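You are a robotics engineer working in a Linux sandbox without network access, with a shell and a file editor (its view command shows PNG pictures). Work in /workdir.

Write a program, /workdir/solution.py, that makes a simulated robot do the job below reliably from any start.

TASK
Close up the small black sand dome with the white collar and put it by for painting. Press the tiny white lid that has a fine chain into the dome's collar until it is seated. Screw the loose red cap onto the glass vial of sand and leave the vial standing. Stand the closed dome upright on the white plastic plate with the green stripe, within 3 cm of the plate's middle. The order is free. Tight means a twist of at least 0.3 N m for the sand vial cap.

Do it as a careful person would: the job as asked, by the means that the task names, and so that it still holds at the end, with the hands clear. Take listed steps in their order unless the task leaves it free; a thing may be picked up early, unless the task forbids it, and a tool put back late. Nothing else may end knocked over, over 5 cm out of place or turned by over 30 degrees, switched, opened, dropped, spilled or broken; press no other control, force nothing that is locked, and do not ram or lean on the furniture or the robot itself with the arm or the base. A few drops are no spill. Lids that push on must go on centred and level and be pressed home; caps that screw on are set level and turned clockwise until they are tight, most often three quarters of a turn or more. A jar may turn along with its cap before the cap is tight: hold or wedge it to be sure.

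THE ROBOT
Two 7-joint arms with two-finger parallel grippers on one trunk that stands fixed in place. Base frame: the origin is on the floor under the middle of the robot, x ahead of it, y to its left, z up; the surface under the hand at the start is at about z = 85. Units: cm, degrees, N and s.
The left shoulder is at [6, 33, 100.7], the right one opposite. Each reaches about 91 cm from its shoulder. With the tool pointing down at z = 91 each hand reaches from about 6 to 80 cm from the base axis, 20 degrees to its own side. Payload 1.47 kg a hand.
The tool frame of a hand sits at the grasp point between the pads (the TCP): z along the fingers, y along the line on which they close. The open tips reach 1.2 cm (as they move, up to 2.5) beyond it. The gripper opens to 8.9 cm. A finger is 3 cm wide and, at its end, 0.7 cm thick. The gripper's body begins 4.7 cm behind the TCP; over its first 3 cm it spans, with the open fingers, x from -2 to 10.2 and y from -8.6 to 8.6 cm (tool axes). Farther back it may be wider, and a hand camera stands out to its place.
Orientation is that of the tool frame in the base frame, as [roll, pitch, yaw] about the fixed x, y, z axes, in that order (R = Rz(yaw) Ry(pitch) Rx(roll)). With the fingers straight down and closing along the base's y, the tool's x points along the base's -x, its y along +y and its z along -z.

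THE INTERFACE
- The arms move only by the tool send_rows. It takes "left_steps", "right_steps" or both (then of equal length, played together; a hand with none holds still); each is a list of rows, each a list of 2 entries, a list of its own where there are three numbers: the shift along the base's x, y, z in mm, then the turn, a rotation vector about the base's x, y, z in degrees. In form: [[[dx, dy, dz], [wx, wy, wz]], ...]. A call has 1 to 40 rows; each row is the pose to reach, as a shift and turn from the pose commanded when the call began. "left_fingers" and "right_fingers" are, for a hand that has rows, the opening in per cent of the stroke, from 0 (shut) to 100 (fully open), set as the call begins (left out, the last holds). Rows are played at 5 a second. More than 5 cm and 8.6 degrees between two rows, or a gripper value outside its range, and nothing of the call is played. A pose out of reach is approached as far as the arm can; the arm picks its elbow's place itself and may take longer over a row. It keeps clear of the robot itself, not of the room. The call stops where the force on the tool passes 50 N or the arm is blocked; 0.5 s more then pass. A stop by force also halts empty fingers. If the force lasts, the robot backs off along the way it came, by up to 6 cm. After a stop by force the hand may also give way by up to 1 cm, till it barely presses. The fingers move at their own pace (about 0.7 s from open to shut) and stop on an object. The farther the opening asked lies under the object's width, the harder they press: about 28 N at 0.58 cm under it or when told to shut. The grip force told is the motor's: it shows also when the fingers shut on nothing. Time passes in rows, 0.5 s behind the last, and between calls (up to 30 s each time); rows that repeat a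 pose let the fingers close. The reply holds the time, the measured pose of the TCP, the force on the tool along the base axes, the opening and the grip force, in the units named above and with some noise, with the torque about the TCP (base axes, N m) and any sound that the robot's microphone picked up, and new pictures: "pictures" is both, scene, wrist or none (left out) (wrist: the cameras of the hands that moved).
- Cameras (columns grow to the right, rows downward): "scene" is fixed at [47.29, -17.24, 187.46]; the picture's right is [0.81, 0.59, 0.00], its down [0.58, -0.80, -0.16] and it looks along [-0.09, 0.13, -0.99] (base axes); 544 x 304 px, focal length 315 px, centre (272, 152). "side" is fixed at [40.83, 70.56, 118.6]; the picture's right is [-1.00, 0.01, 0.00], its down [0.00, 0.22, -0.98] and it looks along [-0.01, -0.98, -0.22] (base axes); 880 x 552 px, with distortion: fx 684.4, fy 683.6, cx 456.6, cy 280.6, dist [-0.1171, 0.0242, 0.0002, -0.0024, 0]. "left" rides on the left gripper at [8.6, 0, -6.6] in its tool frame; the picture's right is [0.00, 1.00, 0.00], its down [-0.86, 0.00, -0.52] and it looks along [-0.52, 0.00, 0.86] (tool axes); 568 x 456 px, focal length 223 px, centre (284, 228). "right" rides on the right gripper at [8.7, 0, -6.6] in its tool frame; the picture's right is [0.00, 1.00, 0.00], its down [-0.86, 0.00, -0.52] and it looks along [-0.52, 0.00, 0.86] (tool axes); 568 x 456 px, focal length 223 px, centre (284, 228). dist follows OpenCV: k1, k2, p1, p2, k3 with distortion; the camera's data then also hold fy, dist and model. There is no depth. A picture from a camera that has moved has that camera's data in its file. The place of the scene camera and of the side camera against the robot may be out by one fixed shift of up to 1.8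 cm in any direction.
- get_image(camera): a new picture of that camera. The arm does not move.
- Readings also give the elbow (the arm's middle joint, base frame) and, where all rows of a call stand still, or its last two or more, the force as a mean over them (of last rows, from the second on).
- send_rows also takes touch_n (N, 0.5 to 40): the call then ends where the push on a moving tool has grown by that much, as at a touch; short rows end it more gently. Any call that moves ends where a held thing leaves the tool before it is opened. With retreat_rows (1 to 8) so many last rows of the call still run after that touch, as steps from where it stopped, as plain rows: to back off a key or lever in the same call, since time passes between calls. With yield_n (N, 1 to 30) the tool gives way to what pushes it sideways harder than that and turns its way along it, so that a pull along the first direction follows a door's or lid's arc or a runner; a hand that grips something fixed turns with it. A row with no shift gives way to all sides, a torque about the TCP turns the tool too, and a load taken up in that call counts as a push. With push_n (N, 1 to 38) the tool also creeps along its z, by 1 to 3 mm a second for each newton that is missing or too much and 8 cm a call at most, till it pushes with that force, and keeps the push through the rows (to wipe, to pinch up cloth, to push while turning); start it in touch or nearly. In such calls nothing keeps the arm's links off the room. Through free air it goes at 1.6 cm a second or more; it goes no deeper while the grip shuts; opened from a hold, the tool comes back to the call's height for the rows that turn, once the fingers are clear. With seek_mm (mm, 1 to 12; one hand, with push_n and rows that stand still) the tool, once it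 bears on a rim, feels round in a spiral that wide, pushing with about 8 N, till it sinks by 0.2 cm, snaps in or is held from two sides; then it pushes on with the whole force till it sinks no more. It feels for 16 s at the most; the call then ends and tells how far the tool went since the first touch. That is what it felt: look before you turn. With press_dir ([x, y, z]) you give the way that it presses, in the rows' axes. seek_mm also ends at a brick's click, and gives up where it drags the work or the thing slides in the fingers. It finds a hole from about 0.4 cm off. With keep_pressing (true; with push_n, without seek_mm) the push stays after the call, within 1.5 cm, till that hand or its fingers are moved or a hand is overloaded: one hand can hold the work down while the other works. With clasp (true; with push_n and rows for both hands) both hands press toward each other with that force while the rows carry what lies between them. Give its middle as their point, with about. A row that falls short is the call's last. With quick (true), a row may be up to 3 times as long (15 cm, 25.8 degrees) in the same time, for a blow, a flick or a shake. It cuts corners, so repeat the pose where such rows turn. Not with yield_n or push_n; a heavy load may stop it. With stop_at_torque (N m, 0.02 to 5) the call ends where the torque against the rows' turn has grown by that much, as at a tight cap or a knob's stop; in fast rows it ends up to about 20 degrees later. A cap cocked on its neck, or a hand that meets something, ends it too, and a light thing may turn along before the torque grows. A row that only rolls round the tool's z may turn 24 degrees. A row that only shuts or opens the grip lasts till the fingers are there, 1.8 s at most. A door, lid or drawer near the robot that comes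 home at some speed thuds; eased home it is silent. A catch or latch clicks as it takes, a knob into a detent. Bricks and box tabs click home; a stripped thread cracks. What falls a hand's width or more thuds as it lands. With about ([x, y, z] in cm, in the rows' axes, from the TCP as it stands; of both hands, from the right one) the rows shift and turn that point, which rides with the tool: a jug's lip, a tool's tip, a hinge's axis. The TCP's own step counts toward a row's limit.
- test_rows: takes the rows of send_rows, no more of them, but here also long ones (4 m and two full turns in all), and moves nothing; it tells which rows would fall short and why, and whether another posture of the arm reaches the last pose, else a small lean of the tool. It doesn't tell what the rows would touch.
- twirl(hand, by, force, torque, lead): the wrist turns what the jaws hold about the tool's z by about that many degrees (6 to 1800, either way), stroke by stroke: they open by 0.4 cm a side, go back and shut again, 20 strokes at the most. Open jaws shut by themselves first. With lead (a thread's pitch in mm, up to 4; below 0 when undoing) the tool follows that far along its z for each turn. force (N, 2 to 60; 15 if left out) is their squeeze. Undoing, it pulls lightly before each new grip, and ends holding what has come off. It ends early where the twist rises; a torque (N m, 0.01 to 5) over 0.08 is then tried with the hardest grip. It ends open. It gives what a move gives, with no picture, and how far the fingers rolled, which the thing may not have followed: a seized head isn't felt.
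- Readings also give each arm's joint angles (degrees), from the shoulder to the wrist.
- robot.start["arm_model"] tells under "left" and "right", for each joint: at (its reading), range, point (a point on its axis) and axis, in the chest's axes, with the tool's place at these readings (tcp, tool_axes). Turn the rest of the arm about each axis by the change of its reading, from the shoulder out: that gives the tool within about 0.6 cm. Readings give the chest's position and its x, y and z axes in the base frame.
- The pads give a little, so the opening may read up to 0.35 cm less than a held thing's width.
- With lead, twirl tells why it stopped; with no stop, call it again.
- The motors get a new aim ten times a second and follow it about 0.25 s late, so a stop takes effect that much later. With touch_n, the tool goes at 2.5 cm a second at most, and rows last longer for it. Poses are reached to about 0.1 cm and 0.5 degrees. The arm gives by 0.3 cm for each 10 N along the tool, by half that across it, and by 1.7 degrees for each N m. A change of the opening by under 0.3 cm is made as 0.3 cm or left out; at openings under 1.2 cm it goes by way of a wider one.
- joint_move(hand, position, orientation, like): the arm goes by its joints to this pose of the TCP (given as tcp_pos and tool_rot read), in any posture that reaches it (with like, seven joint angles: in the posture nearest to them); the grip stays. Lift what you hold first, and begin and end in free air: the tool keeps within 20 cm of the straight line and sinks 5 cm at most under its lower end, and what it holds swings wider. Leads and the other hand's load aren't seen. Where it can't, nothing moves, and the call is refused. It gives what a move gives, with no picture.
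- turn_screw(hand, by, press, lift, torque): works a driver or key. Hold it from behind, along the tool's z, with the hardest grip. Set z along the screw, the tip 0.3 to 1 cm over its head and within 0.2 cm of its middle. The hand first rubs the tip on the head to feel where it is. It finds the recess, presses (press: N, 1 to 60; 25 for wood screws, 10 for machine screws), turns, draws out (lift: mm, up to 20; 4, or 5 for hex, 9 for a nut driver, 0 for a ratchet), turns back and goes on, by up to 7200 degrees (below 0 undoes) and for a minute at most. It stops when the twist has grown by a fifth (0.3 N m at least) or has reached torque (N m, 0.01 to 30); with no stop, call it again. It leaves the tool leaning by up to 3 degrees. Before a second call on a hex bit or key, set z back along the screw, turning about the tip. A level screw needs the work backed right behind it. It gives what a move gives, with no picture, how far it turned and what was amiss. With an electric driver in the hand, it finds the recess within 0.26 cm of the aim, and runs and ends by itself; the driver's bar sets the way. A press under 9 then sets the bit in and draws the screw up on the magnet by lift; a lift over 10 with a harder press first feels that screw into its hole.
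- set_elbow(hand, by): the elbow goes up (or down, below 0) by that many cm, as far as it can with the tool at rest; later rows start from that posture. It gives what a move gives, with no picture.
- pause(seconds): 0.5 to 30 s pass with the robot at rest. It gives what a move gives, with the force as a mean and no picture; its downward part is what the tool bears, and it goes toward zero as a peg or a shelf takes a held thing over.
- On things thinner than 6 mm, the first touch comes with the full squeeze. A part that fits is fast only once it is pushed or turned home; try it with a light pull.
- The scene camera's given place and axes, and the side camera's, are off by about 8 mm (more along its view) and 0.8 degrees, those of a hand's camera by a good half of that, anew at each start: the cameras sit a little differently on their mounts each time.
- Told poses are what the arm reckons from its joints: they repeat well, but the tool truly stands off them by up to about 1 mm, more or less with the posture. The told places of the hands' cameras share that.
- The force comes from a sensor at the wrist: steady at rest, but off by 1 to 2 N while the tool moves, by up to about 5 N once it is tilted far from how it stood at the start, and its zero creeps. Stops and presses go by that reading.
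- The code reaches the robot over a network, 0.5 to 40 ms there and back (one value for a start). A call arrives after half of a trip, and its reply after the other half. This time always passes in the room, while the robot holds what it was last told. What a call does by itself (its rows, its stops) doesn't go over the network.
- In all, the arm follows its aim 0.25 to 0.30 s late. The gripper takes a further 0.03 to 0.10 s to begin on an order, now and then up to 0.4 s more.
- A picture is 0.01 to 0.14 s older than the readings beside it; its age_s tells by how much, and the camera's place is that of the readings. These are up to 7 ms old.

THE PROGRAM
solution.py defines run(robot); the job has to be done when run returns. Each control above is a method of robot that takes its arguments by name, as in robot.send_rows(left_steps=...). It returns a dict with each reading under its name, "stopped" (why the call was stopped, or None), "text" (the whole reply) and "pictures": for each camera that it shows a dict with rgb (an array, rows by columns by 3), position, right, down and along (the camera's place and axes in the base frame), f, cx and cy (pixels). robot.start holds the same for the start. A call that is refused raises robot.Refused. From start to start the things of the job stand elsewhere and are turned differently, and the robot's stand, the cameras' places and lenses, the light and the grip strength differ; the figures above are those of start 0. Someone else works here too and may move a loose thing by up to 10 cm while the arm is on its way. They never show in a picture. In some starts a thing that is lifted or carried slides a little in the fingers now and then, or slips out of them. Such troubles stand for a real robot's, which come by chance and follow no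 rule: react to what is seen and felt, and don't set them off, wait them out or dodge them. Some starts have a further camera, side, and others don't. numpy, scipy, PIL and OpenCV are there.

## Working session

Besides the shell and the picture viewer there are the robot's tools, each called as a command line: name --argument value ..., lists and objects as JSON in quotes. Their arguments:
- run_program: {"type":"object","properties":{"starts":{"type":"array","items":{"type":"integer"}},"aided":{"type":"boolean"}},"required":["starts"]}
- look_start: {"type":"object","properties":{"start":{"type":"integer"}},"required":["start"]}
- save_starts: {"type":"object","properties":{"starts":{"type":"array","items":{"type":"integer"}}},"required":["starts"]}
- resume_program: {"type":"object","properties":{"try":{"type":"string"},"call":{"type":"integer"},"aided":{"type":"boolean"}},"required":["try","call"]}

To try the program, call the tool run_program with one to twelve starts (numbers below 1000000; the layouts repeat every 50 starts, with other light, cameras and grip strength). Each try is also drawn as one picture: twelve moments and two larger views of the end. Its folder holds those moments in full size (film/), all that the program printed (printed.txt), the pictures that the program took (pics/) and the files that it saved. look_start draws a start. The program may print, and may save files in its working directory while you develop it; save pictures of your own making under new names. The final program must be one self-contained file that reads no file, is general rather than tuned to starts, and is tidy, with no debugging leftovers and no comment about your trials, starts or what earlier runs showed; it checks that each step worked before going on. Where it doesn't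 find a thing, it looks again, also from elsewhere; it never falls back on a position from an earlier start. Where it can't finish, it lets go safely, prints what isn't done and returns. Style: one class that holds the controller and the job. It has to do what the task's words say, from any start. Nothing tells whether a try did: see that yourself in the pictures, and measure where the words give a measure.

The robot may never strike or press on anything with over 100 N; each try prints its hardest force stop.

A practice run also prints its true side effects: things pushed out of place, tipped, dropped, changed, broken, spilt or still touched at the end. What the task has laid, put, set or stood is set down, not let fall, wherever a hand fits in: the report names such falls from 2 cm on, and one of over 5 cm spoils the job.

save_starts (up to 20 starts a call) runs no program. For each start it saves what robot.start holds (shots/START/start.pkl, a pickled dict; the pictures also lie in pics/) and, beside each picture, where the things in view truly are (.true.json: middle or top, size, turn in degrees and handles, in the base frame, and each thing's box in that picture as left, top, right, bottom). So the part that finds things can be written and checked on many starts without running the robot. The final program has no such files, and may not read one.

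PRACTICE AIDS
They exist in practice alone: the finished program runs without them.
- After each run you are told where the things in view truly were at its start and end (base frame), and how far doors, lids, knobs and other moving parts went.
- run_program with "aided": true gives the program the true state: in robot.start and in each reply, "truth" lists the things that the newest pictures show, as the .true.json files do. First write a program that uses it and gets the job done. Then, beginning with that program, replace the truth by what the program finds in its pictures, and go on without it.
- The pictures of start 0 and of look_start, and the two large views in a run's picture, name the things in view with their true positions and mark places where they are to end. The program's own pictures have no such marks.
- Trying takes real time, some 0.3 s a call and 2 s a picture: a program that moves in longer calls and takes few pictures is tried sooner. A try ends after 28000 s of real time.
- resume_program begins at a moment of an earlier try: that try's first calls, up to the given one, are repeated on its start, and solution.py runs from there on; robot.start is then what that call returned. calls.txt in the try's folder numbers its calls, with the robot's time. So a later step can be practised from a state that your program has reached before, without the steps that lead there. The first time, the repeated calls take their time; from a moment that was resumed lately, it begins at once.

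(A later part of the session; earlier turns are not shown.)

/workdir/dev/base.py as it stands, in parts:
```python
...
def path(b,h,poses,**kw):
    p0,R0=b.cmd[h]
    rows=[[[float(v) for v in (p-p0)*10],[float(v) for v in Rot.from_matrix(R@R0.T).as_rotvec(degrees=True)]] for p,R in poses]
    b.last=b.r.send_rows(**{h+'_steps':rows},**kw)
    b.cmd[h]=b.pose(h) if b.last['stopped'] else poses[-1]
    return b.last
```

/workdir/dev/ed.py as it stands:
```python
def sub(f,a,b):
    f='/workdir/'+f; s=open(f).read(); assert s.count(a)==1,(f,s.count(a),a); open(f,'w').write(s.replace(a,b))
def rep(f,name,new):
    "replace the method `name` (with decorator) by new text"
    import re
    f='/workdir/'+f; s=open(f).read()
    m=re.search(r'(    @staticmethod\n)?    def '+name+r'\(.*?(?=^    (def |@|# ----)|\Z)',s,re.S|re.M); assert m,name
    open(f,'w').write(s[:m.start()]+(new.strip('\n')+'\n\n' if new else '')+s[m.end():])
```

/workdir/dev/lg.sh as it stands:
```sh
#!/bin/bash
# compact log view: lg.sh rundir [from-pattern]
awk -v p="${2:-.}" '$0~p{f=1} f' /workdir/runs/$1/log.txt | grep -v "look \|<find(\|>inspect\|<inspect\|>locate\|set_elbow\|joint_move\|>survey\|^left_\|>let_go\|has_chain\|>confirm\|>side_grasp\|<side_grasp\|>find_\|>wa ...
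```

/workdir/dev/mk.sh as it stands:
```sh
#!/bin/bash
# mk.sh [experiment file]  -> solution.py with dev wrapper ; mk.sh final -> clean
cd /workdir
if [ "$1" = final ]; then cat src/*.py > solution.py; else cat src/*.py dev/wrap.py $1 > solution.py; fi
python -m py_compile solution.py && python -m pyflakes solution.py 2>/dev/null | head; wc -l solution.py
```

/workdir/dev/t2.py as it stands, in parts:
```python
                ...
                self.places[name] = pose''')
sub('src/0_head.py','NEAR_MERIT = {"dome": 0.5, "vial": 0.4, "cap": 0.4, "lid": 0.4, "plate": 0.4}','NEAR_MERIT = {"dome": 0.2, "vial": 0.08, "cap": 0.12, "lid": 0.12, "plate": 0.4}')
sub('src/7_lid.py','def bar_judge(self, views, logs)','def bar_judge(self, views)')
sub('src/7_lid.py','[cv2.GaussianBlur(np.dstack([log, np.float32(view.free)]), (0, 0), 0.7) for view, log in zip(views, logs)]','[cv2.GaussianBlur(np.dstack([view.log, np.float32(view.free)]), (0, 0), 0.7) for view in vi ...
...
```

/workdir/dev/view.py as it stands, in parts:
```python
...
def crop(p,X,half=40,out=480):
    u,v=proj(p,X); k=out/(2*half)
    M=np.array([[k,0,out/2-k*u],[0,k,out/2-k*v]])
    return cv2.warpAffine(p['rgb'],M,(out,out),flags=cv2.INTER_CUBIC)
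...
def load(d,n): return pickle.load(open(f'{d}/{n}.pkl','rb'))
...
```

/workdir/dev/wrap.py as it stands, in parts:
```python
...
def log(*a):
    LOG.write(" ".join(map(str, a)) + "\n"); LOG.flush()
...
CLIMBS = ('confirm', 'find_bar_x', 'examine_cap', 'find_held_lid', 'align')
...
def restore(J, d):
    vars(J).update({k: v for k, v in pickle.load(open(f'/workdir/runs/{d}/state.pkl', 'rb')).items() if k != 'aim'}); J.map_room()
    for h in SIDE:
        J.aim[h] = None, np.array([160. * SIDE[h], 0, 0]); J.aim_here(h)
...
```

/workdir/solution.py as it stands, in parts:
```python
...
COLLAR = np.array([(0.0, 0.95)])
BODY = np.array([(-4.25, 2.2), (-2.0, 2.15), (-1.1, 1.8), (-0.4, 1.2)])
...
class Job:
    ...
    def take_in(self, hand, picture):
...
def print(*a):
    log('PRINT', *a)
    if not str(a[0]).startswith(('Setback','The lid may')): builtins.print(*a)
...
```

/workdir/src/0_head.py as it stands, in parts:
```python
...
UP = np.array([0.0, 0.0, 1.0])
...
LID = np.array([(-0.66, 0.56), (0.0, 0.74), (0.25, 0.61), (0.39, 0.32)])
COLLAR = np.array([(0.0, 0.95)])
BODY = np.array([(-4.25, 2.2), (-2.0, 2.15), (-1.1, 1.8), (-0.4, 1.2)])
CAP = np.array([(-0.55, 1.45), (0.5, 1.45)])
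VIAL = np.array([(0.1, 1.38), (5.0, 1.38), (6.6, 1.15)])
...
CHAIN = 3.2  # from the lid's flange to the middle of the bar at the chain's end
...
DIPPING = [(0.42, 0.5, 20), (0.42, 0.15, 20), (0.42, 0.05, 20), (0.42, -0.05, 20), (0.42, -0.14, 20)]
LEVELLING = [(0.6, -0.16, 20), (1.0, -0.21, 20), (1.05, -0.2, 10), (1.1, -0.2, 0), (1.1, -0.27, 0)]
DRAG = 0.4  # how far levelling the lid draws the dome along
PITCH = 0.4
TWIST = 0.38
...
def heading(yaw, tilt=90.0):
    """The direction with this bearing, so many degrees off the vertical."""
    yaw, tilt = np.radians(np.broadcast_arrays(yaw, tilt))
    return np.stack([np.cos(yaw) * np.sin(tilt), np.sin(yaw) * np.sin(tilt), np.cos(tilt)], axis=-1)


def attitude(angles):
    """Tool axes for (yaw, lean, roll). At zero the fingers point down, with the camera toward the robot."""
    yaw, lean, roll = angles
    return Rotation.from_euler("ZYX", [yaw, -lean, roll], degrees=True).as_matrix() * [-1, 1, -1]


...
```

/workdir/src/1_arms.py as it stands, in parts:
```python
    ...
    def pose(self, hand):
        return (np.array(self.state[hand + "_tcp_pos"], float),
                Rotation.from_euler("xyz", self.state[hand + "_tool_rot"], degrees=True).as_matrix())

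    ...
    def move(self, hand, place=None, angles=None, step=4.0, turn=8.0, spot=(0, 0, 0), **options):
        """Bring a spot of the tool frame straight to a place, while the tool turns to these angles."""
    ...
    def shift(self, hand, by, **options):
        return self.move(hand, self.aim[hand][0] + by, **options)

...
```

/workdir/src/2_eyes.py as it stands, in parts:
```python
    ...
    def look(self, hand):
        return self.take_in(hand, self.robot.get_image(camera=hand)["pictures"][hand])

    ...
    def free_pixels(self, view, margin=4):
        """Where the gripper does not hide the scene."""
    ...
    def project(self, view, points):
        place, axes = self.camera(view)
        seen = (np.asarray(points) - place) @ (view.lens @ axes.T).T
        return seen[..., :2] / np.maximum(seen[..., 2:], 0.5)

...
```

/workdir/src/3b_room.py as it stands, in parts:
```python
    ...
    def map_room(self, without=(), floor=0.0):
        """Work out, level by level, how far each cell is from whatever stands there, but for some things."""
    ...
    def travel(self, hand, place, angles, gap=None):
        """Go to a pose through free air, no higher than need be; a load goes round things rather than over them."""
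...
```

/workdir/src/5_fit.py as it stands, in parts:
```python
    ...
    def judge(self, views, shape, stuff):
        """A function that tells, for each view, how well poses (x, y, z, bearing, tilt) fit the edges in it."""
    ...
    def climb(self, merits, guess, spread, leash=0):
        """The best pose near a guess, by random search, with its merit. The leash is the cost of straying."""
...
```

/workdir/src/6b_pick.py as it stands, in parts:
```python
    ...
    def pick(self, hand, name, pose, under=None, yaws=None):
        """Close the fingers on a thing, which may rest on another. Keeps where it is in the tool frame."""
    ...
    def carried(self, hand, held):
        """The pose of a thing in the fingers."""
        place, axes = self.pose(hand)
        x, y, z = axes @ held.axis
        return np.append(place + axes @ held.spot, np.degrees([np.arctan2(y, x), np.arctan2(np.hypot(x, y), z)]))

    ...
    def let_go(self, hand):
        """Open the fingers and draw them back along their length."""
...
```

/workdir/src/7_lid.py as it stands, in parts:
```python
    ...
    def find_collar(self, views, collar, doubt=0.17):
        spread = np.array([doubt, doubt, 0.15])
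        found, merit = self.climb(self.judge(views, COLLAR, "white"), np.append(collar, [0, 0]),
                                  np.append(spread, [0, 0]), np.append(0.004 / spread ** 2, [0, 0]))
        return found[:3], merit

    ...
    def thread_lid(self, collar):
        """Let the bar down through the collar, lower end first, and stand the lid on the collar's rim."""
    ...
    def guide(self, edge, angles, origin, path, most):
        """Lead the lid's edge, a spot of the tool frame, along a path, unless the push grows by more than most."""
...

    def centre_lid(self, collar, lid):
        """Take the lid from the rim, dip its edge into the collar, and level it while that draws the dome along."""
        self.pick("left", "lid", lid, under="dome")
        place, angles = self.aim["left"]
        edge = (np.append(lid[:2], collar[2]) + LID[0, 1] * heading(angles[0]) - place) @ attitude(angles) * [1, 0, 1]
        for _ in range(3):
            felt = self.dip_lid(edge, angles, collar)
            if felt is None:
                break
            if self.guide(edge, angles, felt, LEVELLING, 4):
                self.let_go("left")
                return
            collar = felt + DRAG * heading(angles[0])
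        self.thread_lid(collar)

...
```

```bash
cd /workdir; dev/lg.sh 078_start158 ">stand_lid" 200 | head -24; grep "look l v\(90\|91\|92\|93\|99\|101\|103\|105\) " runs/078_start158/log.txt | sed 's/  */ /g; s/\[vial[^]]*\] tilt=0\]//; s/\[plate[^]]*\] tilt=0\]//' | cut -c1-220; grep -h "holds lid" runs/07[38]*/log.txt | awk '{printf "%s ", $4}'
```

```text
 >stand_lid((<v88>,<v90>,<v91>),[38.48 -0.22 89.34]) #91 t=242
 climb ([38.61 -0.12 91.29 -434.16 3.17],0.45)
 mv l #94 [38.92, 1.63, 91.64] [280. 15. -16.] F [0.0, 0.3, -0.3] Tz 0.02 g 1.39 16.0 stop 
<close_dome = False
>close_dome() #96 t=251
 <locate = [38.49 -0.25 89.41]
 <shows([38.49 -0.25 89.41],white) = True
 <lid_on_dome = [38.64 -0.04 90.11 8.03 0. ]
 >dome_hindrance() #105 t=268
 <choose(left,2.50,(([38.49 -0.25 92.04],[280 0 0],0))) = ([38.49 -0.25 92.04],[280 0 0],0.00)
 <choose(right,0,<88>) = ([29.89 -6.1 93.06],[-180 0 -55],0.50)
 <choose(right,0,<28>) = ([34.81 -9.98 93.06],[-145 0 -55],0.00)
 <dome_hindrance = 0.25
 >centre_lid([38.49 -0.25 89.34],[38.64 -0.04 90.11 8.03 0. ]) #105 t=268
 >pick(left,lid,[38.64 -0.04 90.11 8.03 0. ]) #105 t=268
 <choose(left,1.96,grasps) = ([38.64 -0.04 92.23],[134. -0. 0.],0.00)
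 mv l #107 [38.61, -0.05, 92.63] [134. -0. 0.] F [0.4, 0.4, -0.2] Tz -0.01 g 1.91 0.1 
 mv l #108 [38.62, -0.08, 92.27] [134. -0. 0.] F [0.1, 0.6, 0.1] Tz 0.0 g 1.91 0.1 
 holds lid True 1.29 16.1
 >dip_lid([-0.56 -0. 2.89],[134. -0. 0.],[38.49 -0.25 89.34]) #109 t=281
 >guide([-0.56 -0. 2.89],[134. -0. 0.],[38.49 -0.25 89.34],((0.42,0.50,20),(0.42,0.15,20),(0.42,0.05,20),(0.42,-0.05,20)..)..) #110 t=283
 mv l #111 [37.87, 0.35, 92.79] [134. -20. 0.] F [0.2, 0.4, -0.5] Tz -0.02 g 1.29 16.1 
 mv l #112 [37.85, 0.37, 92.46] [134. -20. 0.] F [0.2, 0.7, -0.5] Tz -0.03 g 1.29 15.9 
 mv l #113 [37.85, 0.36, 92.36] [134. -20. 0.] F [0.1, 0.5, -0.2] Tz -0.01 g 1.29 15.9 
 look l v91 [ 38.8 1.3 92.7 280. 12.8 -16.4] [dome [38.4, -0.3, 87.2] tilt=0]   [lid [38.5, -0.1, 91.0] tilt=2] [cap [51.0, -23.0, 85.5] tilt=0]
 look l v99 [ 39. -3.2 94.5 280. 0. 0. ] [dome [38.4, -0.3, 87.2] tilt=0]   [lid [38.6, -0.1, 89.8] tilt=11] [cap [51.0, -23.0, 85.5] tilt=0]
 look l v101 [ 35.7 -1.2 94.5 200. 0. 0. ] [dome [38.4, -0.3, 87.2] tilt=0]   [lid [38.6, -0.1, 89.8] tilt=11] [cap [51.0, -23.0, 85.5] tilt=0]
 look l v103 [ 37. 2.4 94.5 120. 0. 0. ] [dome [38.4, -0.3, 87.2] tilt=0]   [lid [38.6, -0.1, 89.8] tilt=11] [cap [51.0, -23.0, 85.5] tilt=0]
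 look l v105 [40.8 1.7 95.5 40. 0. 0. ] [dome [38.4, -0.3, 87.2] tilt=0]   [lid [38.6, -0.1, 89.8] tilt=11] [cap [51.0, -23.0, 85.5] tilt=0]
1.41 1.44 1.4 1.43 1.4 1.44 1.4 1.44 1.4 1.44 1.44 1.41 1.44 1.4 1.44 1.4 1.4 1.41 1.44 1.44 1.44 1.39 1.29 1.45 1.45 1.44 1.44 1.4 1.4 1.39 1.43 1.39 1.43 1.4 1.44 1.44 1.44 1.41 1.45 1.4 1.44 
```

```bash
cd /workdir; cat > dev/e35.py <<'E'

CASES={46:('073_start157',[46.03,-1.53,89.27],[46.41,-1.17,89.94,42.38,0]),
 52:('073_start156',[52.48,4.48,89.39],[52.89,4.8,90.09,113.25,0]),
 54:('073_start154',[54.5,8.61,89.33],[54.88,8.85,90.04,61.76,0]),
 61:('078_start161',[36.75,-7.98,89.42],[37.01,-7.55,90.13,45.67,0])}
def main(J):
    global SHOW; SHOW=('dome','lid')
    d,collar,lid=CASES[CASE]
    restore(J,d); collar=np.array(collar); lid=np.array(lid); J.rim=collar[2]; J.places={'dome':np.append(collar,[0,0])}; J.map_room()
    held=J.pick('left','lid',lid,under='dome')
    place, angles = J.aim['left']; m=J.pose('left')[0]
    edge = (np.append(lid[:2], collar[2]) + LID[0, 1] * heading(angles[0]) - place) @ attitude(angles) * [1, 0, 1]
    ah,la=heading(angles[0]),heading(angles[0]+90); B=np.array([ah,la,UP])
    log('== pick',B@(m-place), held.spot)
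    for lat in (0,0.06,-0.06,0.12,-0.12,0.18,-0.18,0.24,-0.24,0):
        J.shift('left',0.6*UP,step=0.2)
        J.move('left',collar+(CHAIN-1.2)*UP,angles,step=0.2,turn=3,spot=held.spot,hold=4)
        v=J.look('left'); v.free=J.free_pixels(v,1)
        c,mc=J.find_collar([v],collar)
        g=J.carried('left',held)
        l,ml=J.climb(J.judge([v],LID,None),g,np.array([0.15,0.15,0.15,120,8]),[0.1,0.1,0.1,0,0])
        log('== seen collar',B@(c-collar),round(mc,2),'lid',B@(l[:3]-g[:3]),l[3:],round(ml,2))
        seen=(c-collar)@la
        o=collar+(seen+lat)*la; fs=[]
        for wp in DIPPING:
            J.guide(edge,angles,o,[wp],4); fs.append(J.state['left_contact_force'][2])
            if fs[-1]>fs[0]+1.5: break
        P,A=J.pose('left')
        log('==   dip',lat,fs,B@(P+A@edge-o))
    J.let_go('left')
CASE=61
E
dev/mk.sh dev/e35.py
```

```text
1478 solution.py
```

resume_program --try "078_start161" --call 104 --aided true

```text
start 161: the program ran to its end; ended at 429 s after 69 calls; force stops 0; side effects: none; picture: runs/079_start161/film.png
truly, at the start (base frame, cm): sand dome middle [39.6, -3.4, 87.2], turned 10.0 degrees; sand vial middle [47.6, -8.1, 88.3], turned -149.0 degrees; styrene plate middle [36.7, -29.1, 85.2], turned 84.0 degrees; brass wire offcut middle [56.0, -3.5, 85.2], turned -88.0 degrees; ruled memo pad middle [64.7, 13.5, 85.2], turned -128.0 degrees; steam dome middle [69.4, 10.6, 89.4], turned -124.0 degrees; sand vial cap middle [51.0, -23.0, 85.5], turned -90.0 degrees; pin vice middle [56.7, -15.3, 85.4], turned 84.0 degrees; red marking pen middle [63.7, 22.6, 85.3], turned 136.0 degrees; chained dome lid middle [68.6, 16.3, 86.0], turned 19.0 degrees; glue cap middle [72.2, 18.7, 92.0], turned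 -78.0 degrees; needle file middle [56.7, 33.5, 85.1], turned -86.0 degrees; small parts bag middle [67.4, 21.4, 85.2]; glue bottle middle [72.2, 18.7, 89.1], turned -78.0 degrees; cement brush cap middle [75.6, 13.7, 88.3], turned -94.0 degrees; fine paint brush middle [60.0, -27.3, 85.3], turned 82.0 degrees
truly, at the end (base frame, cm): sand dome middle [36.4, -7.7, 87.2], turned 22.0 degrees; sand vial middle [47.6, -8.1, 88.3], turned -149.0 degrees; styrene plate middle [36.7, -29.1, 85.2], turned 84.0 degrees; chained dome lid middle [36.4, -7.7, 89.6], turned -105.0 degrees; brass wire offcut middle [56.0, -3.5, 85.2], turned -88.0 degrees; sand vial cap middle [51.0, -23.0, 85.5], turned -90.0 degrees; pin vice middle [56.7, -15.3, 85.4], turned 84.0 degrees; fine paint brush middle [60.0, -27.3, 85.3], turned 82.0 degrees; ruled memo pad middle [64.7, 13.5, 85.2], turned -128.0 degrees; engine black jar lid middle [70.0, -18.0, 88.8], turned -90.0 degrees; engine black paint jar middle [70.0, -18.0, 87.0], turned -90.0 degrees; steam dome middle [69.4, 10.6, 89.4], turned -124.0 degrees; soft dusting brush middle [64.5, -29.0, 85.5], turned 96.0 degrees; sanding block middle [61.0, -45.0, 86.5], turned -82.0 degrees; red marking pen middle [63.7, 22.6, 85.3], turned 136.0 degrees; small parts bag middle [67.4, 21.4, 85.2]
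truly, parts that move: parts box lid turns from 0 (shut) to 105 (open) degrees: -0 at the start, -0 to -0 on the way, -0 at the end; smokebox door turns from 0 (shut) to 100 (open) degrees: 0 at the start, 0 to 0 on the way, 0 at the end; locomotive bell turns from 0 (shut) to 50 (open) degrees: 0 at the start, 0 to 0 on the way, 0 at the end
```

```bash
cd /workdir; grep "^==" runs/079_start161/log.txt | cut -c1-170; ls runs/079_start161/pics | head -30
```

```text
== pick [0.02 0.03 0.04] [ 0.02 -0.    2.17]
== seen collar [ 0.21 -0.   -0.28] 0.34 lid [ 0.02  0.2  -0.07] [ 31.03 -21.04] 0.33
==   dip 0 [0.2, 0.1, 0.1, 2.4] [0.43 0.06 0.12]
== seen collar [ 0.25  0.02 -0.25] 0.32 lid [ 0.08  0.19 -0.15] [394.11 -20.88] 0.34
==   dip 0.06 [0.2, 0.1, 0.2, 2.4] [ 0.43 -0.01  0.13]
== seen collar [ 0.29  0.01 -0.3 ] 0.34 lid [ 0.05  0.2  -0.14] [210.71  21.01] 0.34
==   dip -0.06 [0.0, 0.2, 0.1, 2.7] [0.42 0.02 0.14]
== seen collar [ 0.27 -0.01 -0.18] 0.29 lid [ 0.1   0.19 -0.06] [-148.74   21.33] 0.34
==   dip 0.12 [-0.3, -0.1, -0.2, 2.2] [0.4  0.01 0.13]
== seen collar [ 0.32  0.02 -0.24] 0.33 lid [ 0.1   0.2  -0.13] [-288.25  -18.57] 0.31
==   dip -0.12 [-0.2, -0.2, 2.0] [0.42 0.02 0.14]
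== seen collar [ 0.28  0.02 -0.07] 0.27 lid [0.04 0.22 0.01] [-158.27   16.4 ] 0.3
==   dip 0.18 [-0.2, 2.2] [0.39 0.04 0.24]
== seen collar [ 0.3  -0.02 -0.06] 0.26 lid [ 0.06  0.21 -0.  ] [ 37.67 -16.02] 0.33
==   dip -0.18 [-0.2, 0.4, 2.2] [0.4  0.03 0.15]
== seen collar [ 0.31  0.04 -0.03] 0.21 lid [ 0.09  0.2  -0.09] [-145.93   20.36] 0.34
==   dip 0.24 [0.7, 1.8, 2.8] [0.42 0.03 0.22]
== seen collar [ 0.33  0.05 -0.01] 0.21 lid [ 0.06  0.2  -0.06] [ 33.43 -21.1 ] 0.34
==   dip -0.24 [0.0, 0.2, 1.3, 2.6] [0.47 0.04 0.13]
== seen collar [ 0.38 -0.06  0.02] 0.21 lid [ 0.14  0.02 -0.16] [99.1  -3.03] 0.32
==   dip 0 [0.0, 2.0] [0.38 0.05 0.25]
130_left.json
130_left.png
138_left.json
138_left.png
146_left.json
146_left.png
154_left.json
154_left.png
161_left.json
161_left.png
169_left.json
169_left.png
176_left.json
176_left.png
181_left.json
181_left.png
188_left.json
188_left.png
195_left.json
195_left.png
202_left.json
202_left.png
```

```bash
cd /workdir; python - <<'E'
from PIL import Image
import glob
fs=sorted(glob.glob('runs/079_start161/pics/*_left.png'))
ims=[Image.open(f).crop((224,230,344,380)).resize((480,600),Image.LANCZOS) for f in (fs[0],fs[3],fs[9])]
o=Image.new('RGB',(1440,600))
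for k,i in enumerate(ims): o.paste(i,(480*k,0))
o.save('/tmp/a.png')
E
```

```text
(no output)
```

View /tmp/a.png

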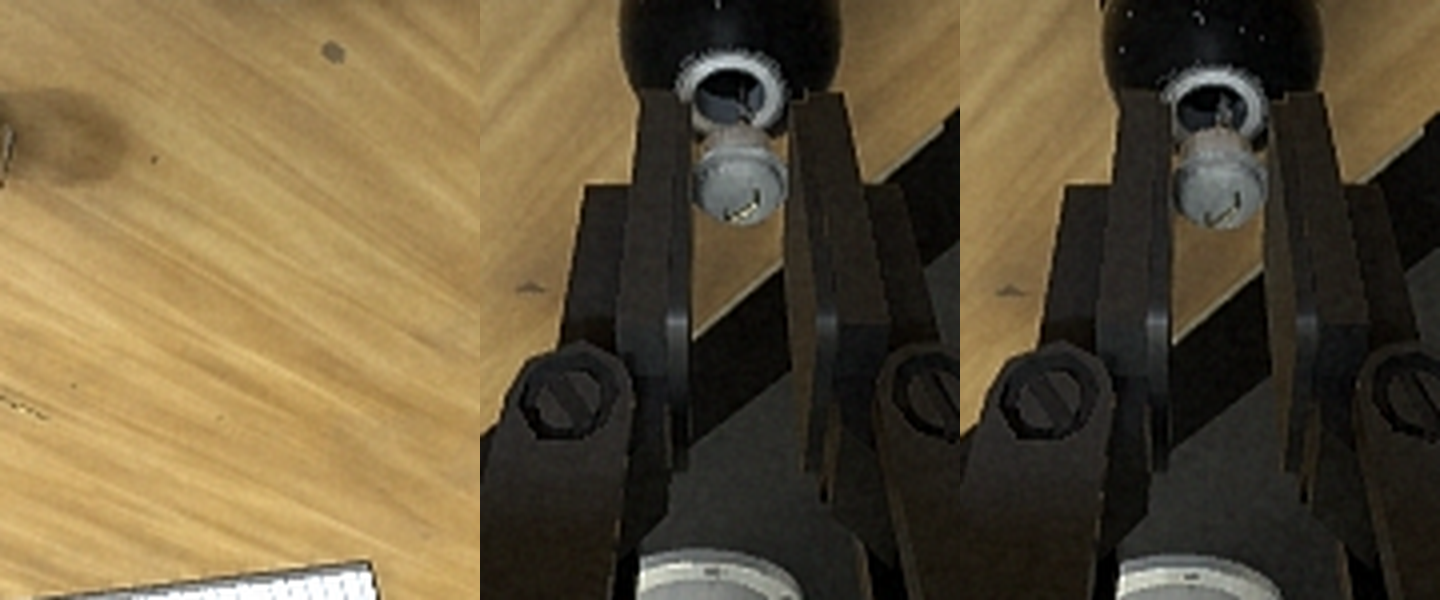

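```bash
cd /workdir; python - <<'E'
import re
s=open('dev/e35.py').read()
a=s.index("    for lat in"); b=s.index("    J.let_go")
s=s[:a]+'''    def snap(tag):
        v=J.look('left'); P,A=J.pose('left')
        T=J.robot.T
        log('==',tag,'v',v.n,'edge',B@(P+A@edge-collar),'F',J.state['left_contact_force'],'lid',T['chained dome lid'],'dome',T['sand dome']['centre'])
    snap('picked')
    J.shift('left',0.6*UP,step=0.2,hold=3); snap('up')
    for wp in DIPPING:
        J.guide(edge,angles,collar-0.12*la,[wp],4); snap(wp)
        if J.state['left_contact_force'][2]>1.5: break
    for bearing in (-20,-60,-100):
        ang=np.array([bearing-90,0,5-75.]); 
        pl=collar+0.3*UP+11*heading(bearing,80)-attitude(ang)@[8.6,0,-6.6]
        ang=np.array([bearing-90,0,5-60.]); pl=collar+UP+12*heading(bearing,60)-attitude(ang)@[8.6,0,-6.6]
        try:
            J.travel('right',pl,ang,0); v=J.look('right'); log('== right',bearing,v.n,J.project(v,collar))
        except J.Setback as e: log('== ',bearing,e)
'''+s[b:]
open('dev/e36.py','w').write(s)
E
dev/mk.sh dev/e36.py
```

```text
1479 solution.py
```

resume_program --try "078_start161" --call 104 --aided true

```text
start 161: the program ran to its end; ended at 302 s after 25 calls; force stops 0; side effects: none; picture: runs/080_start161/film.png
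truly, at the start (base frame, cm): sand dome middle [39.6, -3.4, 87.2], turned 10.0 degrees; sand vial middle [47.6, -8.1, 88.3], turned -149.0 degrees; styrene plate middle [36.7, -29.1, 85.2], turned 84.0 degrees; brass wire offcut middle [56.0, -3.5, 85.2], turned -88.0 degrees; ruled memo pad middle [64.7, 13.5, 85.2], turned -128.0 degrees; steam dome middle [69.4, 10.6, 89.4], turned -124.0 degrees; sand vial cap middle [51.0, -23.0, 85.5], turned -90.0 degrees; pin vice middle [56.7, -15.3, 85.4], turned 84.0 degrees; red marking pen middle [63.7, 22.6, 85.3], turned 136.0 degrees; chained dome lid middle [68.6, 16.3, 86.0], turned 19.0 degrees; glue cap middle [72.2, 18.7, 92.0], turned -78.0 degrees; needle file middle [56.7, 33.5, 85.1], turned -86.0 degrees; small parts bag middle [67.4, 21.4, 85.2]; glue bottle middle [72.2, 18.7, 89.1], turned -78.0 degrees; cement brush cap middle [75.6, 13.7, 88.3], turned -94.0 degrees; fine paint brush middle [60.0, -27.3, 85.3], turned 82.0 degrees
truly, at the end (base frame, cm): sand dome middle [36.6, -8.0, 87.2], turned 23.0 degrees; sand vial middle [47.6, -8.1, 88.3], turned -149.0 degrees; styrene plate middle [36.7, -29.1, 85.2], turned 84.0 degrees; chained dome lid middle [36.6, -7.9, 89.6], turned -112.0 degrees; brass wire offcut middle [56.0, -3.5, 85.2], turned -88.0 degrees; sand vial cap middle [51.0, -23.0, 85.5], turned -90.0 degrees; pin vice middle [56.7, -15.3, 85.4], turned 84.0 degrees; fine paint brush middle [60.0, -27.3, 85.3], turned 82.0 degrees; ruled memo pad middle [64.7, 13.5, 85.2], turned -128.0 degrees; engine black jar lid middle [70.0, -18.0, 88.8], turned -90.0 degrees; engine black paint jar middle [70.0, -18.0, 87.0], turned -90.0 degrees; steam dome middle [69.4, 10.6, 89.4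], turned -124.0 degrees; soft dusting brush middle [64.5, -29.0, 85.5], turned 96.0 degrees; red marking pen middle [63.7, 22.6, 85.3], turned 136.0 degrees; small parts bag middle [67.4, 21.4, 85.2]; glue cap middle [72.2, 18.7, 92.0], turned -78.0 degrees
```

```bash
cd /workdir; grep "^==" runs/080_start161/log.txt | cut -c1-420; ls runs/080_start161/*.pkl
```

```text
== pick [ 0.   -0.03  0.04] [0.01 0.   2.17]
== picked v 5 edge [ 0.75 -0.48  0.04] F [0.2, -0.5, 0.0] lid {'name': 'chained dome lid', 'centre': [36.9, -7.5, 89.8], 'size': [1.4, 1.4, 1.7], 'yaw': -112.0, 'tilt': 1, 'foot_top_z': [89.0, 90.7]} dome [36.7, -8.0, 87.2]
== up v 7 edge [ 0.78 -0.47  0.63] F [0.6, -0.2, 0.0] lid {'name': 'chained dome lid', 'centre': [36.9, -7.5, 90.4], 'size': [1.4, 1.4, 1.7], 'yaw': -112.0, 'tilt': 1, 'foot_top_z': [89.5, 91.2]} dome [36.7, -8.0, 87.2]
== (0.42, 0.5, 20) v 9 edge [ 0.46 -0.1   0.55] F [0.0, -0.8, -0.1] lid {'name': 'chained dome lid', 'centre': [36.7, -7.9, 90.4], 'size': [1.4, 1.4, 1.7], 'yaw': -113.0, 'tilt': 20, 'foot_top_z': [89.3, 91.6]} dome [36.7, -8.0, 87.2]
== (0.42, 0.15, 20) v 11 edge [ 0.44 -0.1   0.23] F [0.3, -0.7, 0.1] lid {'name': 'chained dome lid', 'centre': [36.7, -7.9, 90.1], 'size': [1.4, 1.4, 1.7], 'yaw': -113.0, 'tilt': 20, 'foot_top_z': [89.0, 91.2]} dome [36.7, -8.0, 87.2]
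== (0.42, 0.05, 20) v 13 edge [ 0.45 -0.11  0.12] F [0.2, -0.7, -0.2] lid {'name': 'chained dome lid', 'centre': [36.7, -7.9, 90.0], 'size': [1.4, 1.4, 1.7], 'yaw': -113.0, 'tilt': 20, 'foot_top_z': [88.9, 91.1]} dome [36.7, -8.0, 87.2]
== (0.42, -0.05, 20) v 15 edge [ 0.44 -0.11  0.01] F [0.0, -0.5, -0.1] lid {'name': 'chained dome lid', 'centre': [36.7, -7.9, 89.9], 'size': [1.4, 1.4, 1.7], 'yaw': -113.0, 'tilt': 20, 'foot_top_z': [88.8, 91.0]} dome [36.7, -8.0, 87.2]
== (0.42, -0.14, 20) v 17 edge [ 0.45 -0.1  -0.08] F [0.0, -0.6, 0.1] lid {'name': 'chained dome lid', 'centre': [36.7, -7.9, 89.8], 'size': [1.4, 1.4, 1.7], 'yaw': -113.0, 'tilt': 20, 'foot_top_z': [88.7, 90.9]} dome [36.7, -8.0, 87.2]
== right -20 19 [278.73  84.48]
== right -60 21 [277.71  85.33]
== right -100 23 [279.04  92.14]
runs/080_start161/state.pkl
runs/080_start161/v11.pkl
runs/080_start161/v13.pkl
runs/080_start161/v15.pkl
runs/080_start161/v17.pkl
runs/080_start161/v19.pkl
runs/080_start161/v21.pkl
runs/080_start161/v23.pkl
runs/080_start161/v5.pkl
runs/080_start161/v7.pkl
runs/080_start161/v9.pkl
```

```bash
cd /workdir; sed -i 's/collar-0.12\*la/collar+0.03*la/' dev/e36.py; dev/mk.sh dev/e36.py
```

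```text
1479 solution.py
```

resume_program --try "078_start161" --call 104 --aided true

```text
start 161: the program ran to its end; ended at 301 s after 23 calls; force stops 0; side effects: none; picture: runs/081_start161/film.png
truly, at the start (base frame, cm): sand dome middle [39.6, -3.4, 87.2], turned 10.0 degrees; sand vial middle [47.6, -8.1, 88.3], turned -149.0 degrees; styrene plate middle [36.7, -29.1, 85.2], turned 84.0 degrees; brass wire offcut middle [56.0, -3.5, 85.2], turned -88.0 degrees; ruled memo pad middle [64.7, 13.5, 85.2], turned -128.0 degrees; steam dome middle [69.4, 10.6, 89.4], turned -124.0 degrees; sand vial cap middle [51.0, -23.0, 85.5], turned -90.0 degrees; pin vice middle [56.7, -15.3, 85.4], turned 84.0 degrees; red marking pen middle [63.7, 22.6, 85.3], turned 136.0 degrees; chained dome lid middle [68.6, 16.3, 86.0], turned 19.0 degrees; glue cap middle [72.2, 18.7, 92.0], turned -78.0 degrees; needle file middle [56.7, 33.5, 85.1], turned -86.0 degrees; small parts bag middle [67.4, 21.4, 85.2]; glue bottle middle [72.2, 18.7, 89.1], turned -78.0 degrees; cement brush cap middle [75.6, 13.7, 88.3], turned -94.0 degrees; fine paint brush middle [60.0, -27.3, 85.3], turned 82.0 degrees
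truly, at the end (base frame, cm): sand dome middle [36.7, -8.0, 87.2], turned 23.0 degrees; sand vial middle [47.6, -8.1, 88.3], turned -149.0 degrees; styrene plate middle [36.7, -29.1, 85.2], turned 84.0 degrees; chained dome lid middle [36.7, -7.9, 89.3], turned -100.0 degrees; brass wire offcut middle [56.0, -3.5, 85.2], turned -88.0 degrees; sand vial cap middle [51.0, -23.0, 85.5], turned -90.0 degrees; pin vice middle [56.7, -15.3, 85.4], turned 84.0 degrees; fine paint brush middle [60.0, -27.3, 85.3], turned 82.0 degrees; ruled memo pad middle [64.7, 13.5, 85.2], turned -128.0 degrees; engine black jar lid middle [70.0, -18.0, 88.8], turned -90.0 degrees; engine black paint jar middle [70.0, -18.0, 87.0], turned -90.0 degrees; steam dome middle [69.4, 10.6, 89.4], turned -124.0 degrees; soft dusting brush middle [64.5, -29.0, 85.5], turned 96.0 degrees; red marking pen middle [63.7, 22.6, 85.3], turned 136.0 degrees; small parts bag middle [67.4, 21.4, 85.2]
```

```bash
cd /workdir; grep "^==" runs/081_start161/log.txt | sed "s/'name.*'centre'://; s/'size.*'tilt'//" | cut -c1-220; python - <<'E'
from PIL import Image
import pickle,re
o=Image.new('RGB',(1600,1000))
for r,d in enumerate(('080_start161','081_start161')):
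    L=open(f'runs/{d}/log.txt').read()
    R=re.findall(r'== right \S+ (\d+) \[\s*([\d.]+)\s+([\d.]+)',L)
    last=re.findall(r'== \(.*\) v (\d+)',L)[-1]
    for k,(n,x,y) in enumerate(R+[(last,288,270)]):
        p=pickle.load(open(f'runs/{d}/v{n}.pkl','rb'))[0]; x,y=int(float(x)),int(float(y))
        o.paste(Image.fromarray(p['rgb']).crop((x-40,y-60,x+40,y+40)).resize((400,500),Image.LANCZOS),(400*k,500*r))
o.save('/tmp/a.png')
E
```

```text
== pick [0.01 0.   0.  ] [ 0.02 -0.    2.13]
== picked v 5 edge [ 0.76 -0.45  0.  ] F [-0.1, -0.6, 0.0] lid { [36.9, -7.6, 89.8], : 2, 'foot_top_z': [89.0, 90.7]} dome [36.7, -8.0, 87.2]
== up v 7 edge [ 0.78 -0.44  0.68] F [0.4, -0.2, -0.1] lid { [36.9, -7.5, 90.5], : 2, 'foot_top_z': [89.6, 91.4]} dome [36.7, -8.0, 87.2]
== (0.42, 0.5, 20) v 9 edge [0.44 0.04 0.6 ] F [0.2, -0.6, 0.1] lid { [36.6, -8.0, 90.5], : 20, 'foot_top_z': [89.4, 91.6]} dome [36.7, -8.0, 87.2]
== (0.42, 0.15, 20) v 11 edge [0.43 0.04 0.15] F [0.1, -0.4, 0.1] lid { [36.6, -8.0, 90.1], : 20, 'foot_top_z': [89.0, 91.2]} dome [36.7, -8.0, 87.2]
== (0.42, 0.05, 20) v 13 edge [0.42 0.04 0.16] F [0.1, -0.4, 0.2] lid { [36.6, -8.0, 90.1], : 20, 'foot_top_z': [89.0, 91.2]} dome [36.7, -8.0, 87.2]
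== (0.42, -0.05, 20) v 15 edge [0.39 0.05 0.12] F [0.2, -0.6, 2.7] lid { [36.6, -8.1, 90.0], : 20, 'foot_top_z': [88.9, 91.2]} dome [36.7, -8.0, 87.2]
== right -20 17 [278.44  83.7 ]
== right -60 19 [278.7   84.94]
== right -100 21 [280.53  92.91]
```

View /tmp/a.png

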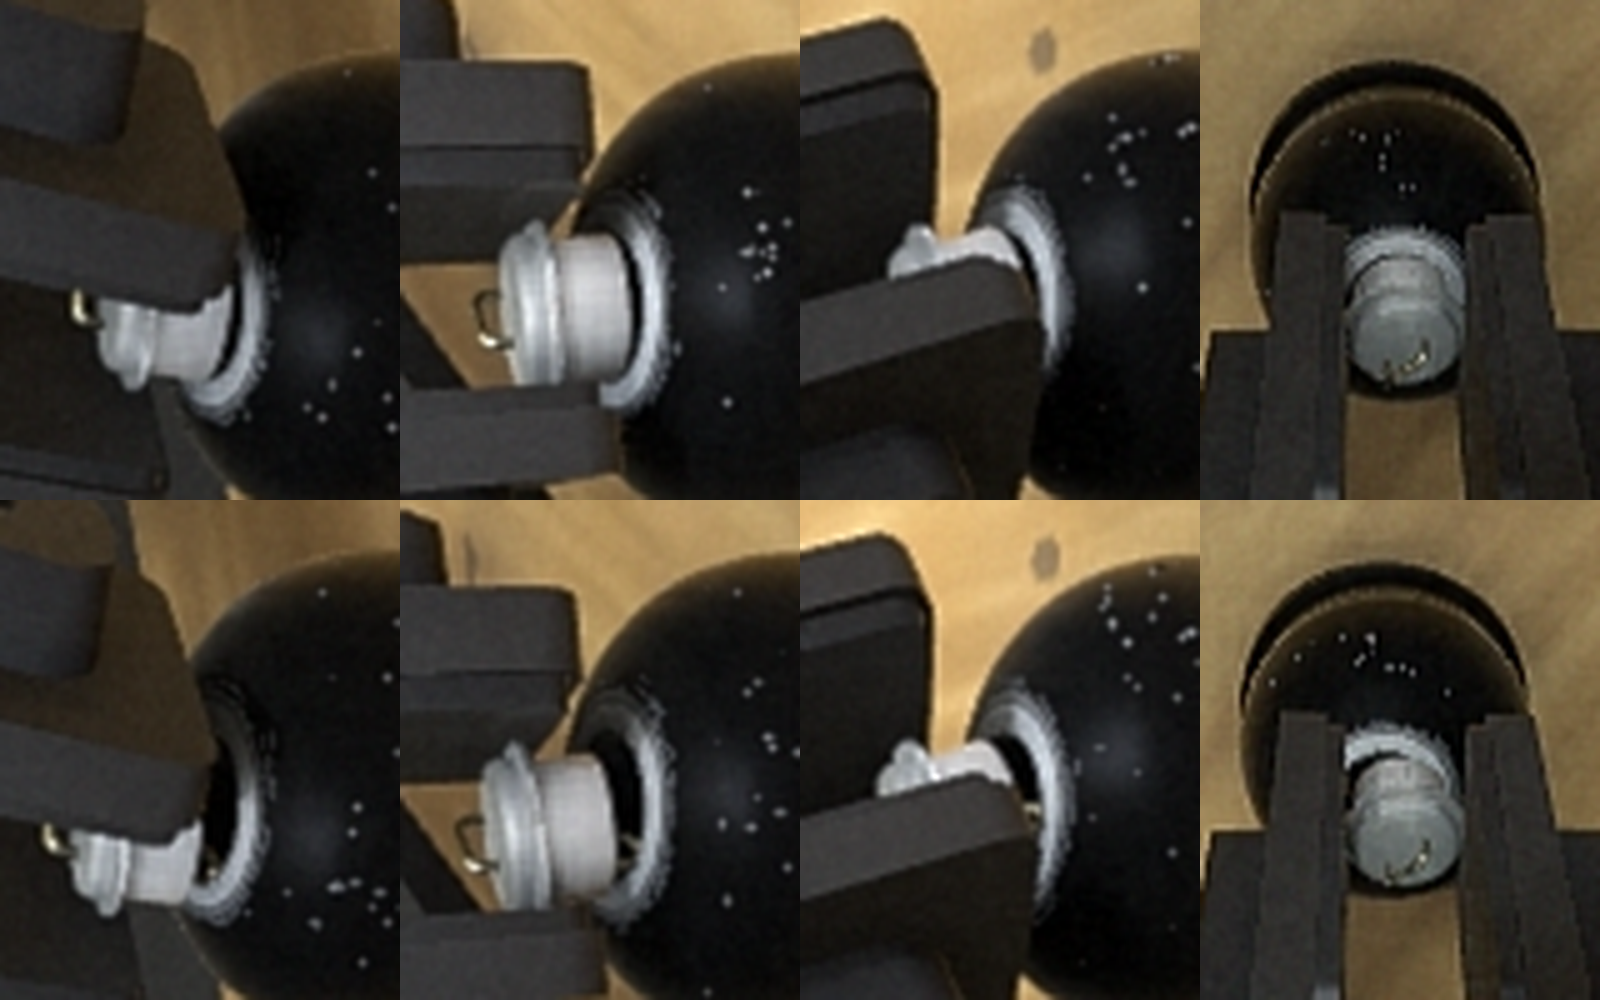

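```bash
cd /workdir; dev/mk.sh final >/dev/null; cp solution.py /tmp/sol_final.py; cat > dev/o35.py <<'E'
import sys,pickle,glob,re; sys.path.insert(0,'/tmp')
from sol_final import *
np.set_printoptions(precision=2,suppress=True,linewidth=200)
def load(f):
    p,now,state,hand,mount,table=pickle.load(open(f,'rb'))
    J=Job.__new__(Job); J.state=state; J.mount=mount; J.table=table; J.random=np.random.default_rng(0)
    return J,J.take_in(hand,p)
def test(f,collar,spot):
    J,v=load(f); P,A=J.pose('left'); la=A[:,1]; ah=np.cross(la,UP); B=np.array([ah,la,UP]); ax=-A[:,2]
    lid=np.append(P+A@spot,np.degrees([np.arctan2(ax[1],ax[0]),np.arccos(ax[2])])); c=np.append(collar,[0,0])
    out=[]
    m=J.free_pixels(v,1)
    for shape,stuff,g,free in ((LID[1:],'white',lid,0),(LID[1:],None,lid,0),(COLLAR,'white',c,1),(COLLAR,'white',c,0),(COLLAR*0.63,None,c,0),(BODY,'black',c,1)):
        v.free=m if free else np.ones_like(m)
        r,mr=J.climb(J.judge([v],shape,stuff),g,np.array([0.15,0.15,0,0,0]),[0.05,0.05,0,0,0])
        out.append(f"{(B@(r[:3]-g[:3]))[:2]} {mr:.2f}")
    print(f.split('/')[-1],' | '.join(out))
if __name__=='__main__':
    c=np.array([36.75,-7.98,89.42]); s=np.array([0.02,0,2.15])
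    for f in ['runs/080_start161/v7.pkl','runs/081_start161/v7.pkl','runs/080_start161/v9.pkl','runs/081_start161/v9.pkl']+sorted(glob.glob('runs/079_start161/v*.pkl'),key=lambda f:int(re.findall(r'v(\d+)',f)[0]))[:6]: test(f,c,s)
E
python dev/o35.py
```

```text
v7.pkl [-0.08  0.06] 0.23 | [-0.08  0.03] 0.43 | [0.07 0.03] 0.24 | [0.07 0.03] 0.25 | [ 0.05 -0.01] 0.60 | [0.07 0.04] 0.33
v7.pkl [-0.03  0.08] 0.24 | [-0.03  0.04] 0.45 | [0.08 0.05] 0.25 | [0.06 0.05] 0.26 | [ 0.05 -0.02] 0.61 | [0.08 0.09] 0.32
v9.pkl [-0.34  0.07] 0.26 | [-0.36  0.05] 0.44 | [ 0.08 -0.13] 0.17 | [ 0.07 -0.18] 0.25 | [ 0.07 -0.08] 0.58 | [ 0.01 -0.06] 0.28
v9.pkl [-0.36  0.16] 0.25 | [-0.33  0.07] 0.44 | [ 0.06 -0.13] 0.17 | [ 0.06 -0.13] 0.25 | [ 0.07 -0.03] 0.53 | [ 0.02 -0.01] 0.31
v7.pkl [-0.09  0.07] 0.27 | [-0.08  0.04] 0.45 | [ 0.03 -0.05] 0.32 | [ 0.03 -0.03] 0.40 | [ 0.05 -0.  ] 0.75 | [0.06 0.05] 0.33
v14.pkl [-0.1   0.06] 0.25 | [-0.09  0.04] 0.45 | [ 0.08 -0.01] 0.31 | [ 0.07 -0.02] 0.39 | [0.09 0.02] 0.76 | [0.12 0.06] 0.31
v21.pkl [-0.12  0.05] 0.27 | [-0.11  0.04] 0.46 | [ 0.09 -0.  ] 0.33 | [ 0.09 -0.  ] 0.42 | [0.11 0.02] 0.78 | [0.12 0.05] 0.33
v28.pkl [0.01 0.08] 0.24 | [0.02 0.04] 0.43 | [ 0.16 -0.03] 0.28 | [ 0.15 -0.04] 0.37 | [0.15 0.01] 0.77 | [0.18 0.05] 0.31
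v35.pkl [-0.01  0.07] 0.24 | [0.   0.03] 0.43 | [ 0.17 -0.06] 0.33 | [ 0.15 -0.  ] 0.39 | [0.19 0.02] 0.75 | [0.2  0.06] 0.32
v41.pkl [0.   0.09] 0.24 | [0.02 0.05] 0.43 | [0.23 0.01] 0.27 | [ 0.23 -0.02] 0.38 | [0.23 0.02] 0.72 | [0.22 0.05] 0.30
```

```bash
cd /workdir; cp -r src dev/src_bak6; python - <<'E'
import sys; sys.path.insert(0,'dev')
from ed import *
rep('src/7_lid.py','dip_lid','''    def sight(self, collar, angles):
        """Raise the lid over the collar. Returns where its hole is, as one picture shows it beside the lid."""
        held, aside, spread = self.held["left"], heading(angles[0] + 90), np.array([0.2, 0.2, 0, 0, 0])
        self.shift("left", 0.6 * UP, step=0.2)
        self.move("left", collar + (CHAIN - 1.2) * UP, angles, step=0.2, turn=3, spot=held.spot, hold=3)
        view, lid = self.look("left"), self.carried("left", held)
        view.free[:] = 1
        hole, _ = self.climb(self.judge([view], BORE, None), np.append(collar, [0, 0]), spread, 0.1)
        seen, _ = self.climb(self.judge([view], LID[1:], None), lid, spread, 0.1)
        return hole[:3] - aside * ((seen - lid)[:3] @ aside)
''')
rep('src/7_lid.py','centre_lid','''    def centre_lid(self, collar, lid):
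        """Take the lid from the rim, dip its edge into the collar, and level it while that draws the dome along."""
        self.pick("left", "lid", lid, under="dome")
        place, angles = self.aim["left"]
        edge = (np.append(lid[:2], collar[2]) + LID[0, 1] * heading(angles[0]) - place) @ attitude(angles) * [1, 0, 1]
        for aside in (0, 0.08, -0.08, 0, 0.16, -0.16):
            collar = self.sight(collar, angles)
            origin = collar + aside * heading(angles[0] + 90)
            if self.guide(edge, angles, origin, DIPPING, 1.5) and self.guide(edge, angles, origin, LEVELLING, 3):
                self.let_go("left")
                return
        self.thread_lid(collar)
''')
sub('src/0_head.py',"DRAG = 0.4  # how far levelling the lid draws the dome along\n","")
sub('src/0_head.py',"COLLAR = np.array([(0.0, 0.95)])\n","COLLAR = np.array([(0.0, 0.95)])\nBORE = np.array([(0.0, 0.6)])\n")
s=open('dev/e35.py').read()
a=s.index("    for lat in"); b=s.index("    J.let_go")
s=s[:a]+'''    home=collar.copy(); CL=('sight',)
    for lat in (0,0.06,-0.06,0.12,-0.12,0,0.18,-0.18,0):
        c=J.sight(collar,angles); log('== sight',B@(c-collar)); collar=c
        o=collar+lat*la; fs=[]; ok=True
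        for wp in DIPPING+LEVELLING:
            J.guide(edge,angles,o,[wp],4); fs.append(J.state['left_contact_force'][2])
            if fs[-1]>fs[0]+(1.5 if wp in DIPPING else 3): ok=False; break
        P,A=J.pose('left')
        log('==   dip',lat,'OK' if ok else 'BAD',fs,B@(P+A@edge-o))
        if ok: J.shift('left',((home-collar)@ah-0.5)*ah,step=0.1); collar=collar+((home-collar)@ah)*ah
'''+s[b:]
s=s.replace("global SHOW; SHOW=('dome','lid')","global SHOW,CLIMBS; SHOW=('dome','lid'); CLIMBS=('sight',)")
open('dev/e37.py','w').write(s)
E
dev/mk.sh dev/e37.py
```

```text
1474 solution.py
```

resume_program --try "078_start161" --call 104 --aided true

```text
start 161: the program ran to its end; ended at 500 s after 103 calls; force stops 0; side effects: none; picture: runs/082_start161/film.png
truly, at the start (base frame, cm): sand dome middle [39.6, -3.4, 87.2], turned 10.0 degrees; sand vial middle [47.6, -8.1, 88.3], turned -149.0 degrees; styrene plate middle [36.7, -29.1, 85.2], turned 84.0 degrees; brass wire offcut middle [56.0, -3.5, 85.2], turned -88.0 degrees; ruled memo pad middle [64.7, 13.5, 85.2], turned -128.0 degrees; steam dome middle [69.4, 10.6, 89.4], turned -124.0 degrees; sand vial cap middle [51.0, -23.0, 85.5], turned -90.0 degrees; pin vice middle [56.7, -15.3, 85.4], turned 84.0 degrees; red marking pen middle [63.7, 22.6, 85.3], turned 136.0 degrees; chained dome lid middle [68.6, 16.3, 86.0], turned 19.0 degrees; glue cap middle [72.2, 18.7, 92.0], turned -78.0 degrees; needle file middle [56.7, 33.5, 85.1], turned -86.0 degrees; small parts bag middle [67.4, 21.4, 85.2]; glue bottle middle [72.2, 18.7, 89.1], turned -78.0 degrees; cement brush cap middle [75.6, 13.7, 88.3], turned -94.0 degrees; fine paint brush middle [60.0,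 -27.3, 85.3], turned 82.0 degrees
truly, at the end (base frame, cm): sand dome middle [36.6, -7.9, 87.2], turned 17.0 degrees; sand vial middle [47.6, -8.1, 88.3], turned -149.0 degrees; styrene plate middle [36.7, -29.1, 85.2], turned 84.0 degrees; chained dome lid middle [36.6, -7.8, 89.3], turned -106.0 degrees; brass wire offcut middle [56.0, -3.5, 85.2], turned -88.0 degrees; sand vial cap middle [51.0, -23.0, 85.5], turned -90.0 degrees; pin vice middle [56.7, -15.3, 85.4], turned 84.0 degrees; fine paint brush middle [60.0, -27.3, 85.3], turned 82.0 degrees; engine black jar lid middle [70.0, -18.0, 88.8], turned -90.0 degrees; engine black paint jar middle [70.0, -18.0, 87.0], turned -90.0 degrees; ruled memo pad middle [64.7, 13.5, 85.2], turned -128.0 degrees; soft dusting brush middle [64.5, -29.0, 85.5], turned 96.0 degrees; steam dome middle [69.4, 10.6, 89.4], turned -124.0 degrees; sanding block middle [61.0, -45.0, 86.5], turned -82.0 degrees; red marking pen middle [63.7, 22.6, 85.3], turned 136.0 degrees; small parts bag middle [67.4, 21.4, 85.2]
```

```bash
cd /workdir; grep "^==" runs/082_start161/log.txt | cut -c1-200; grep climb runs/082_start161/log.txt | head; sed -i 's/^CASE=61/CASE=52/' dev/e37.py; dev/mk.sh dev/e37.py
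```

```text
== pick [0.05 0.02 0.05] [ 0.06 -0.    2.18]
== sight [ 0.06 -0.03 -0.  ]
==   dip 0 BAD [0.1, -0.1, 0.3, 2.2] [0.43 0.02 0.13]
== sight [0.05 0.03 0.  ]
==   dip 0.06 BAD [0.4, 0.1, 0.2, 3.0] [0.4  0.   0.13]
== sight [-0.01  0.    0.  ]
==   dip -0.06 OK [0.0, -0.1, 0.1, 0.0, 0.0, -0.1, 0.1, -0.5, 0.0, -0.1] [ 1.08  0.02 -0.17]
== sight [ 0.17 -0.05  0.  ]
==   dip 0.12 BAD [-0.1, 0.1, 0.0, 2.5] [0.44 0.02 0.13]
== sight [ 0.03 -0.02  0.  ]
==   dip -0.12 OK [0.2, 0.5, 0.3, 0.0, 0.2, 0.4, -0.2, -0.4, 0.1, 0.3] [ 1.07  0.01 -0.24]
== sight [ 0.24 -0.11  0.  ]
==   dip 0 OK [0.5, 0.5, 0.5, 0.3, 1.5, 2.6, 3.5, 0.0, 0.0, -0.1] [ 1.11  0.03 -0.23]
== sight [ 0.27 -0.05  0.  ]
==   dip 0.18 BAD [0.1, 0.2, 0.1, 2.5] [0.39 0.01 0.11]
== sight [0.05 0.04 0.  ]
==   dip -0.18 OK [0.5, 0.0, -0.3, 0.1, 0.7, 0.4, 3.2, 3.0, 3.2, 3.2] [ 1.06  0.03 -0.06]
== sight [ 0.03 -0.06  0.  ]
==   dip 0 BAD [0.2, 0.3, 0.6, 0.4, 0.6, 2.5, 3.1, 3.0, 2.6, 3.6] [ 1.06  0.04 -0.09]
  climb ([36.69 -7.95 89.42  0.    0.  ],0.74)
  climb ([ 36.67  -8.03  91.41 -16.89   0.  ],0.45)
  climb ([36.66 -7.9  89.42  0.    0.  ],0.70)
  climb ([  36.69   -7.93   91.5  -142.      0.2 ],0.44)
  climb ([36.66 -7.92 89.42  0.    0.  ],0.72)
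  climb ([ 36.64  -7.93  91.44 154.47   0.22],0.45)
  climb ([36.67 -7.83 89.42  0.    0.  ],0.71)
  climb ([  36.7    -8.01   91.46 -168.67    0.22],0.44)
  climb ([36.64 -7.81 89.42  0.    0.  ],0.72)
  climb ([ 36.63  -7.81  91.47 -44.97   0.  ],0.44)
1474 solution.py
```

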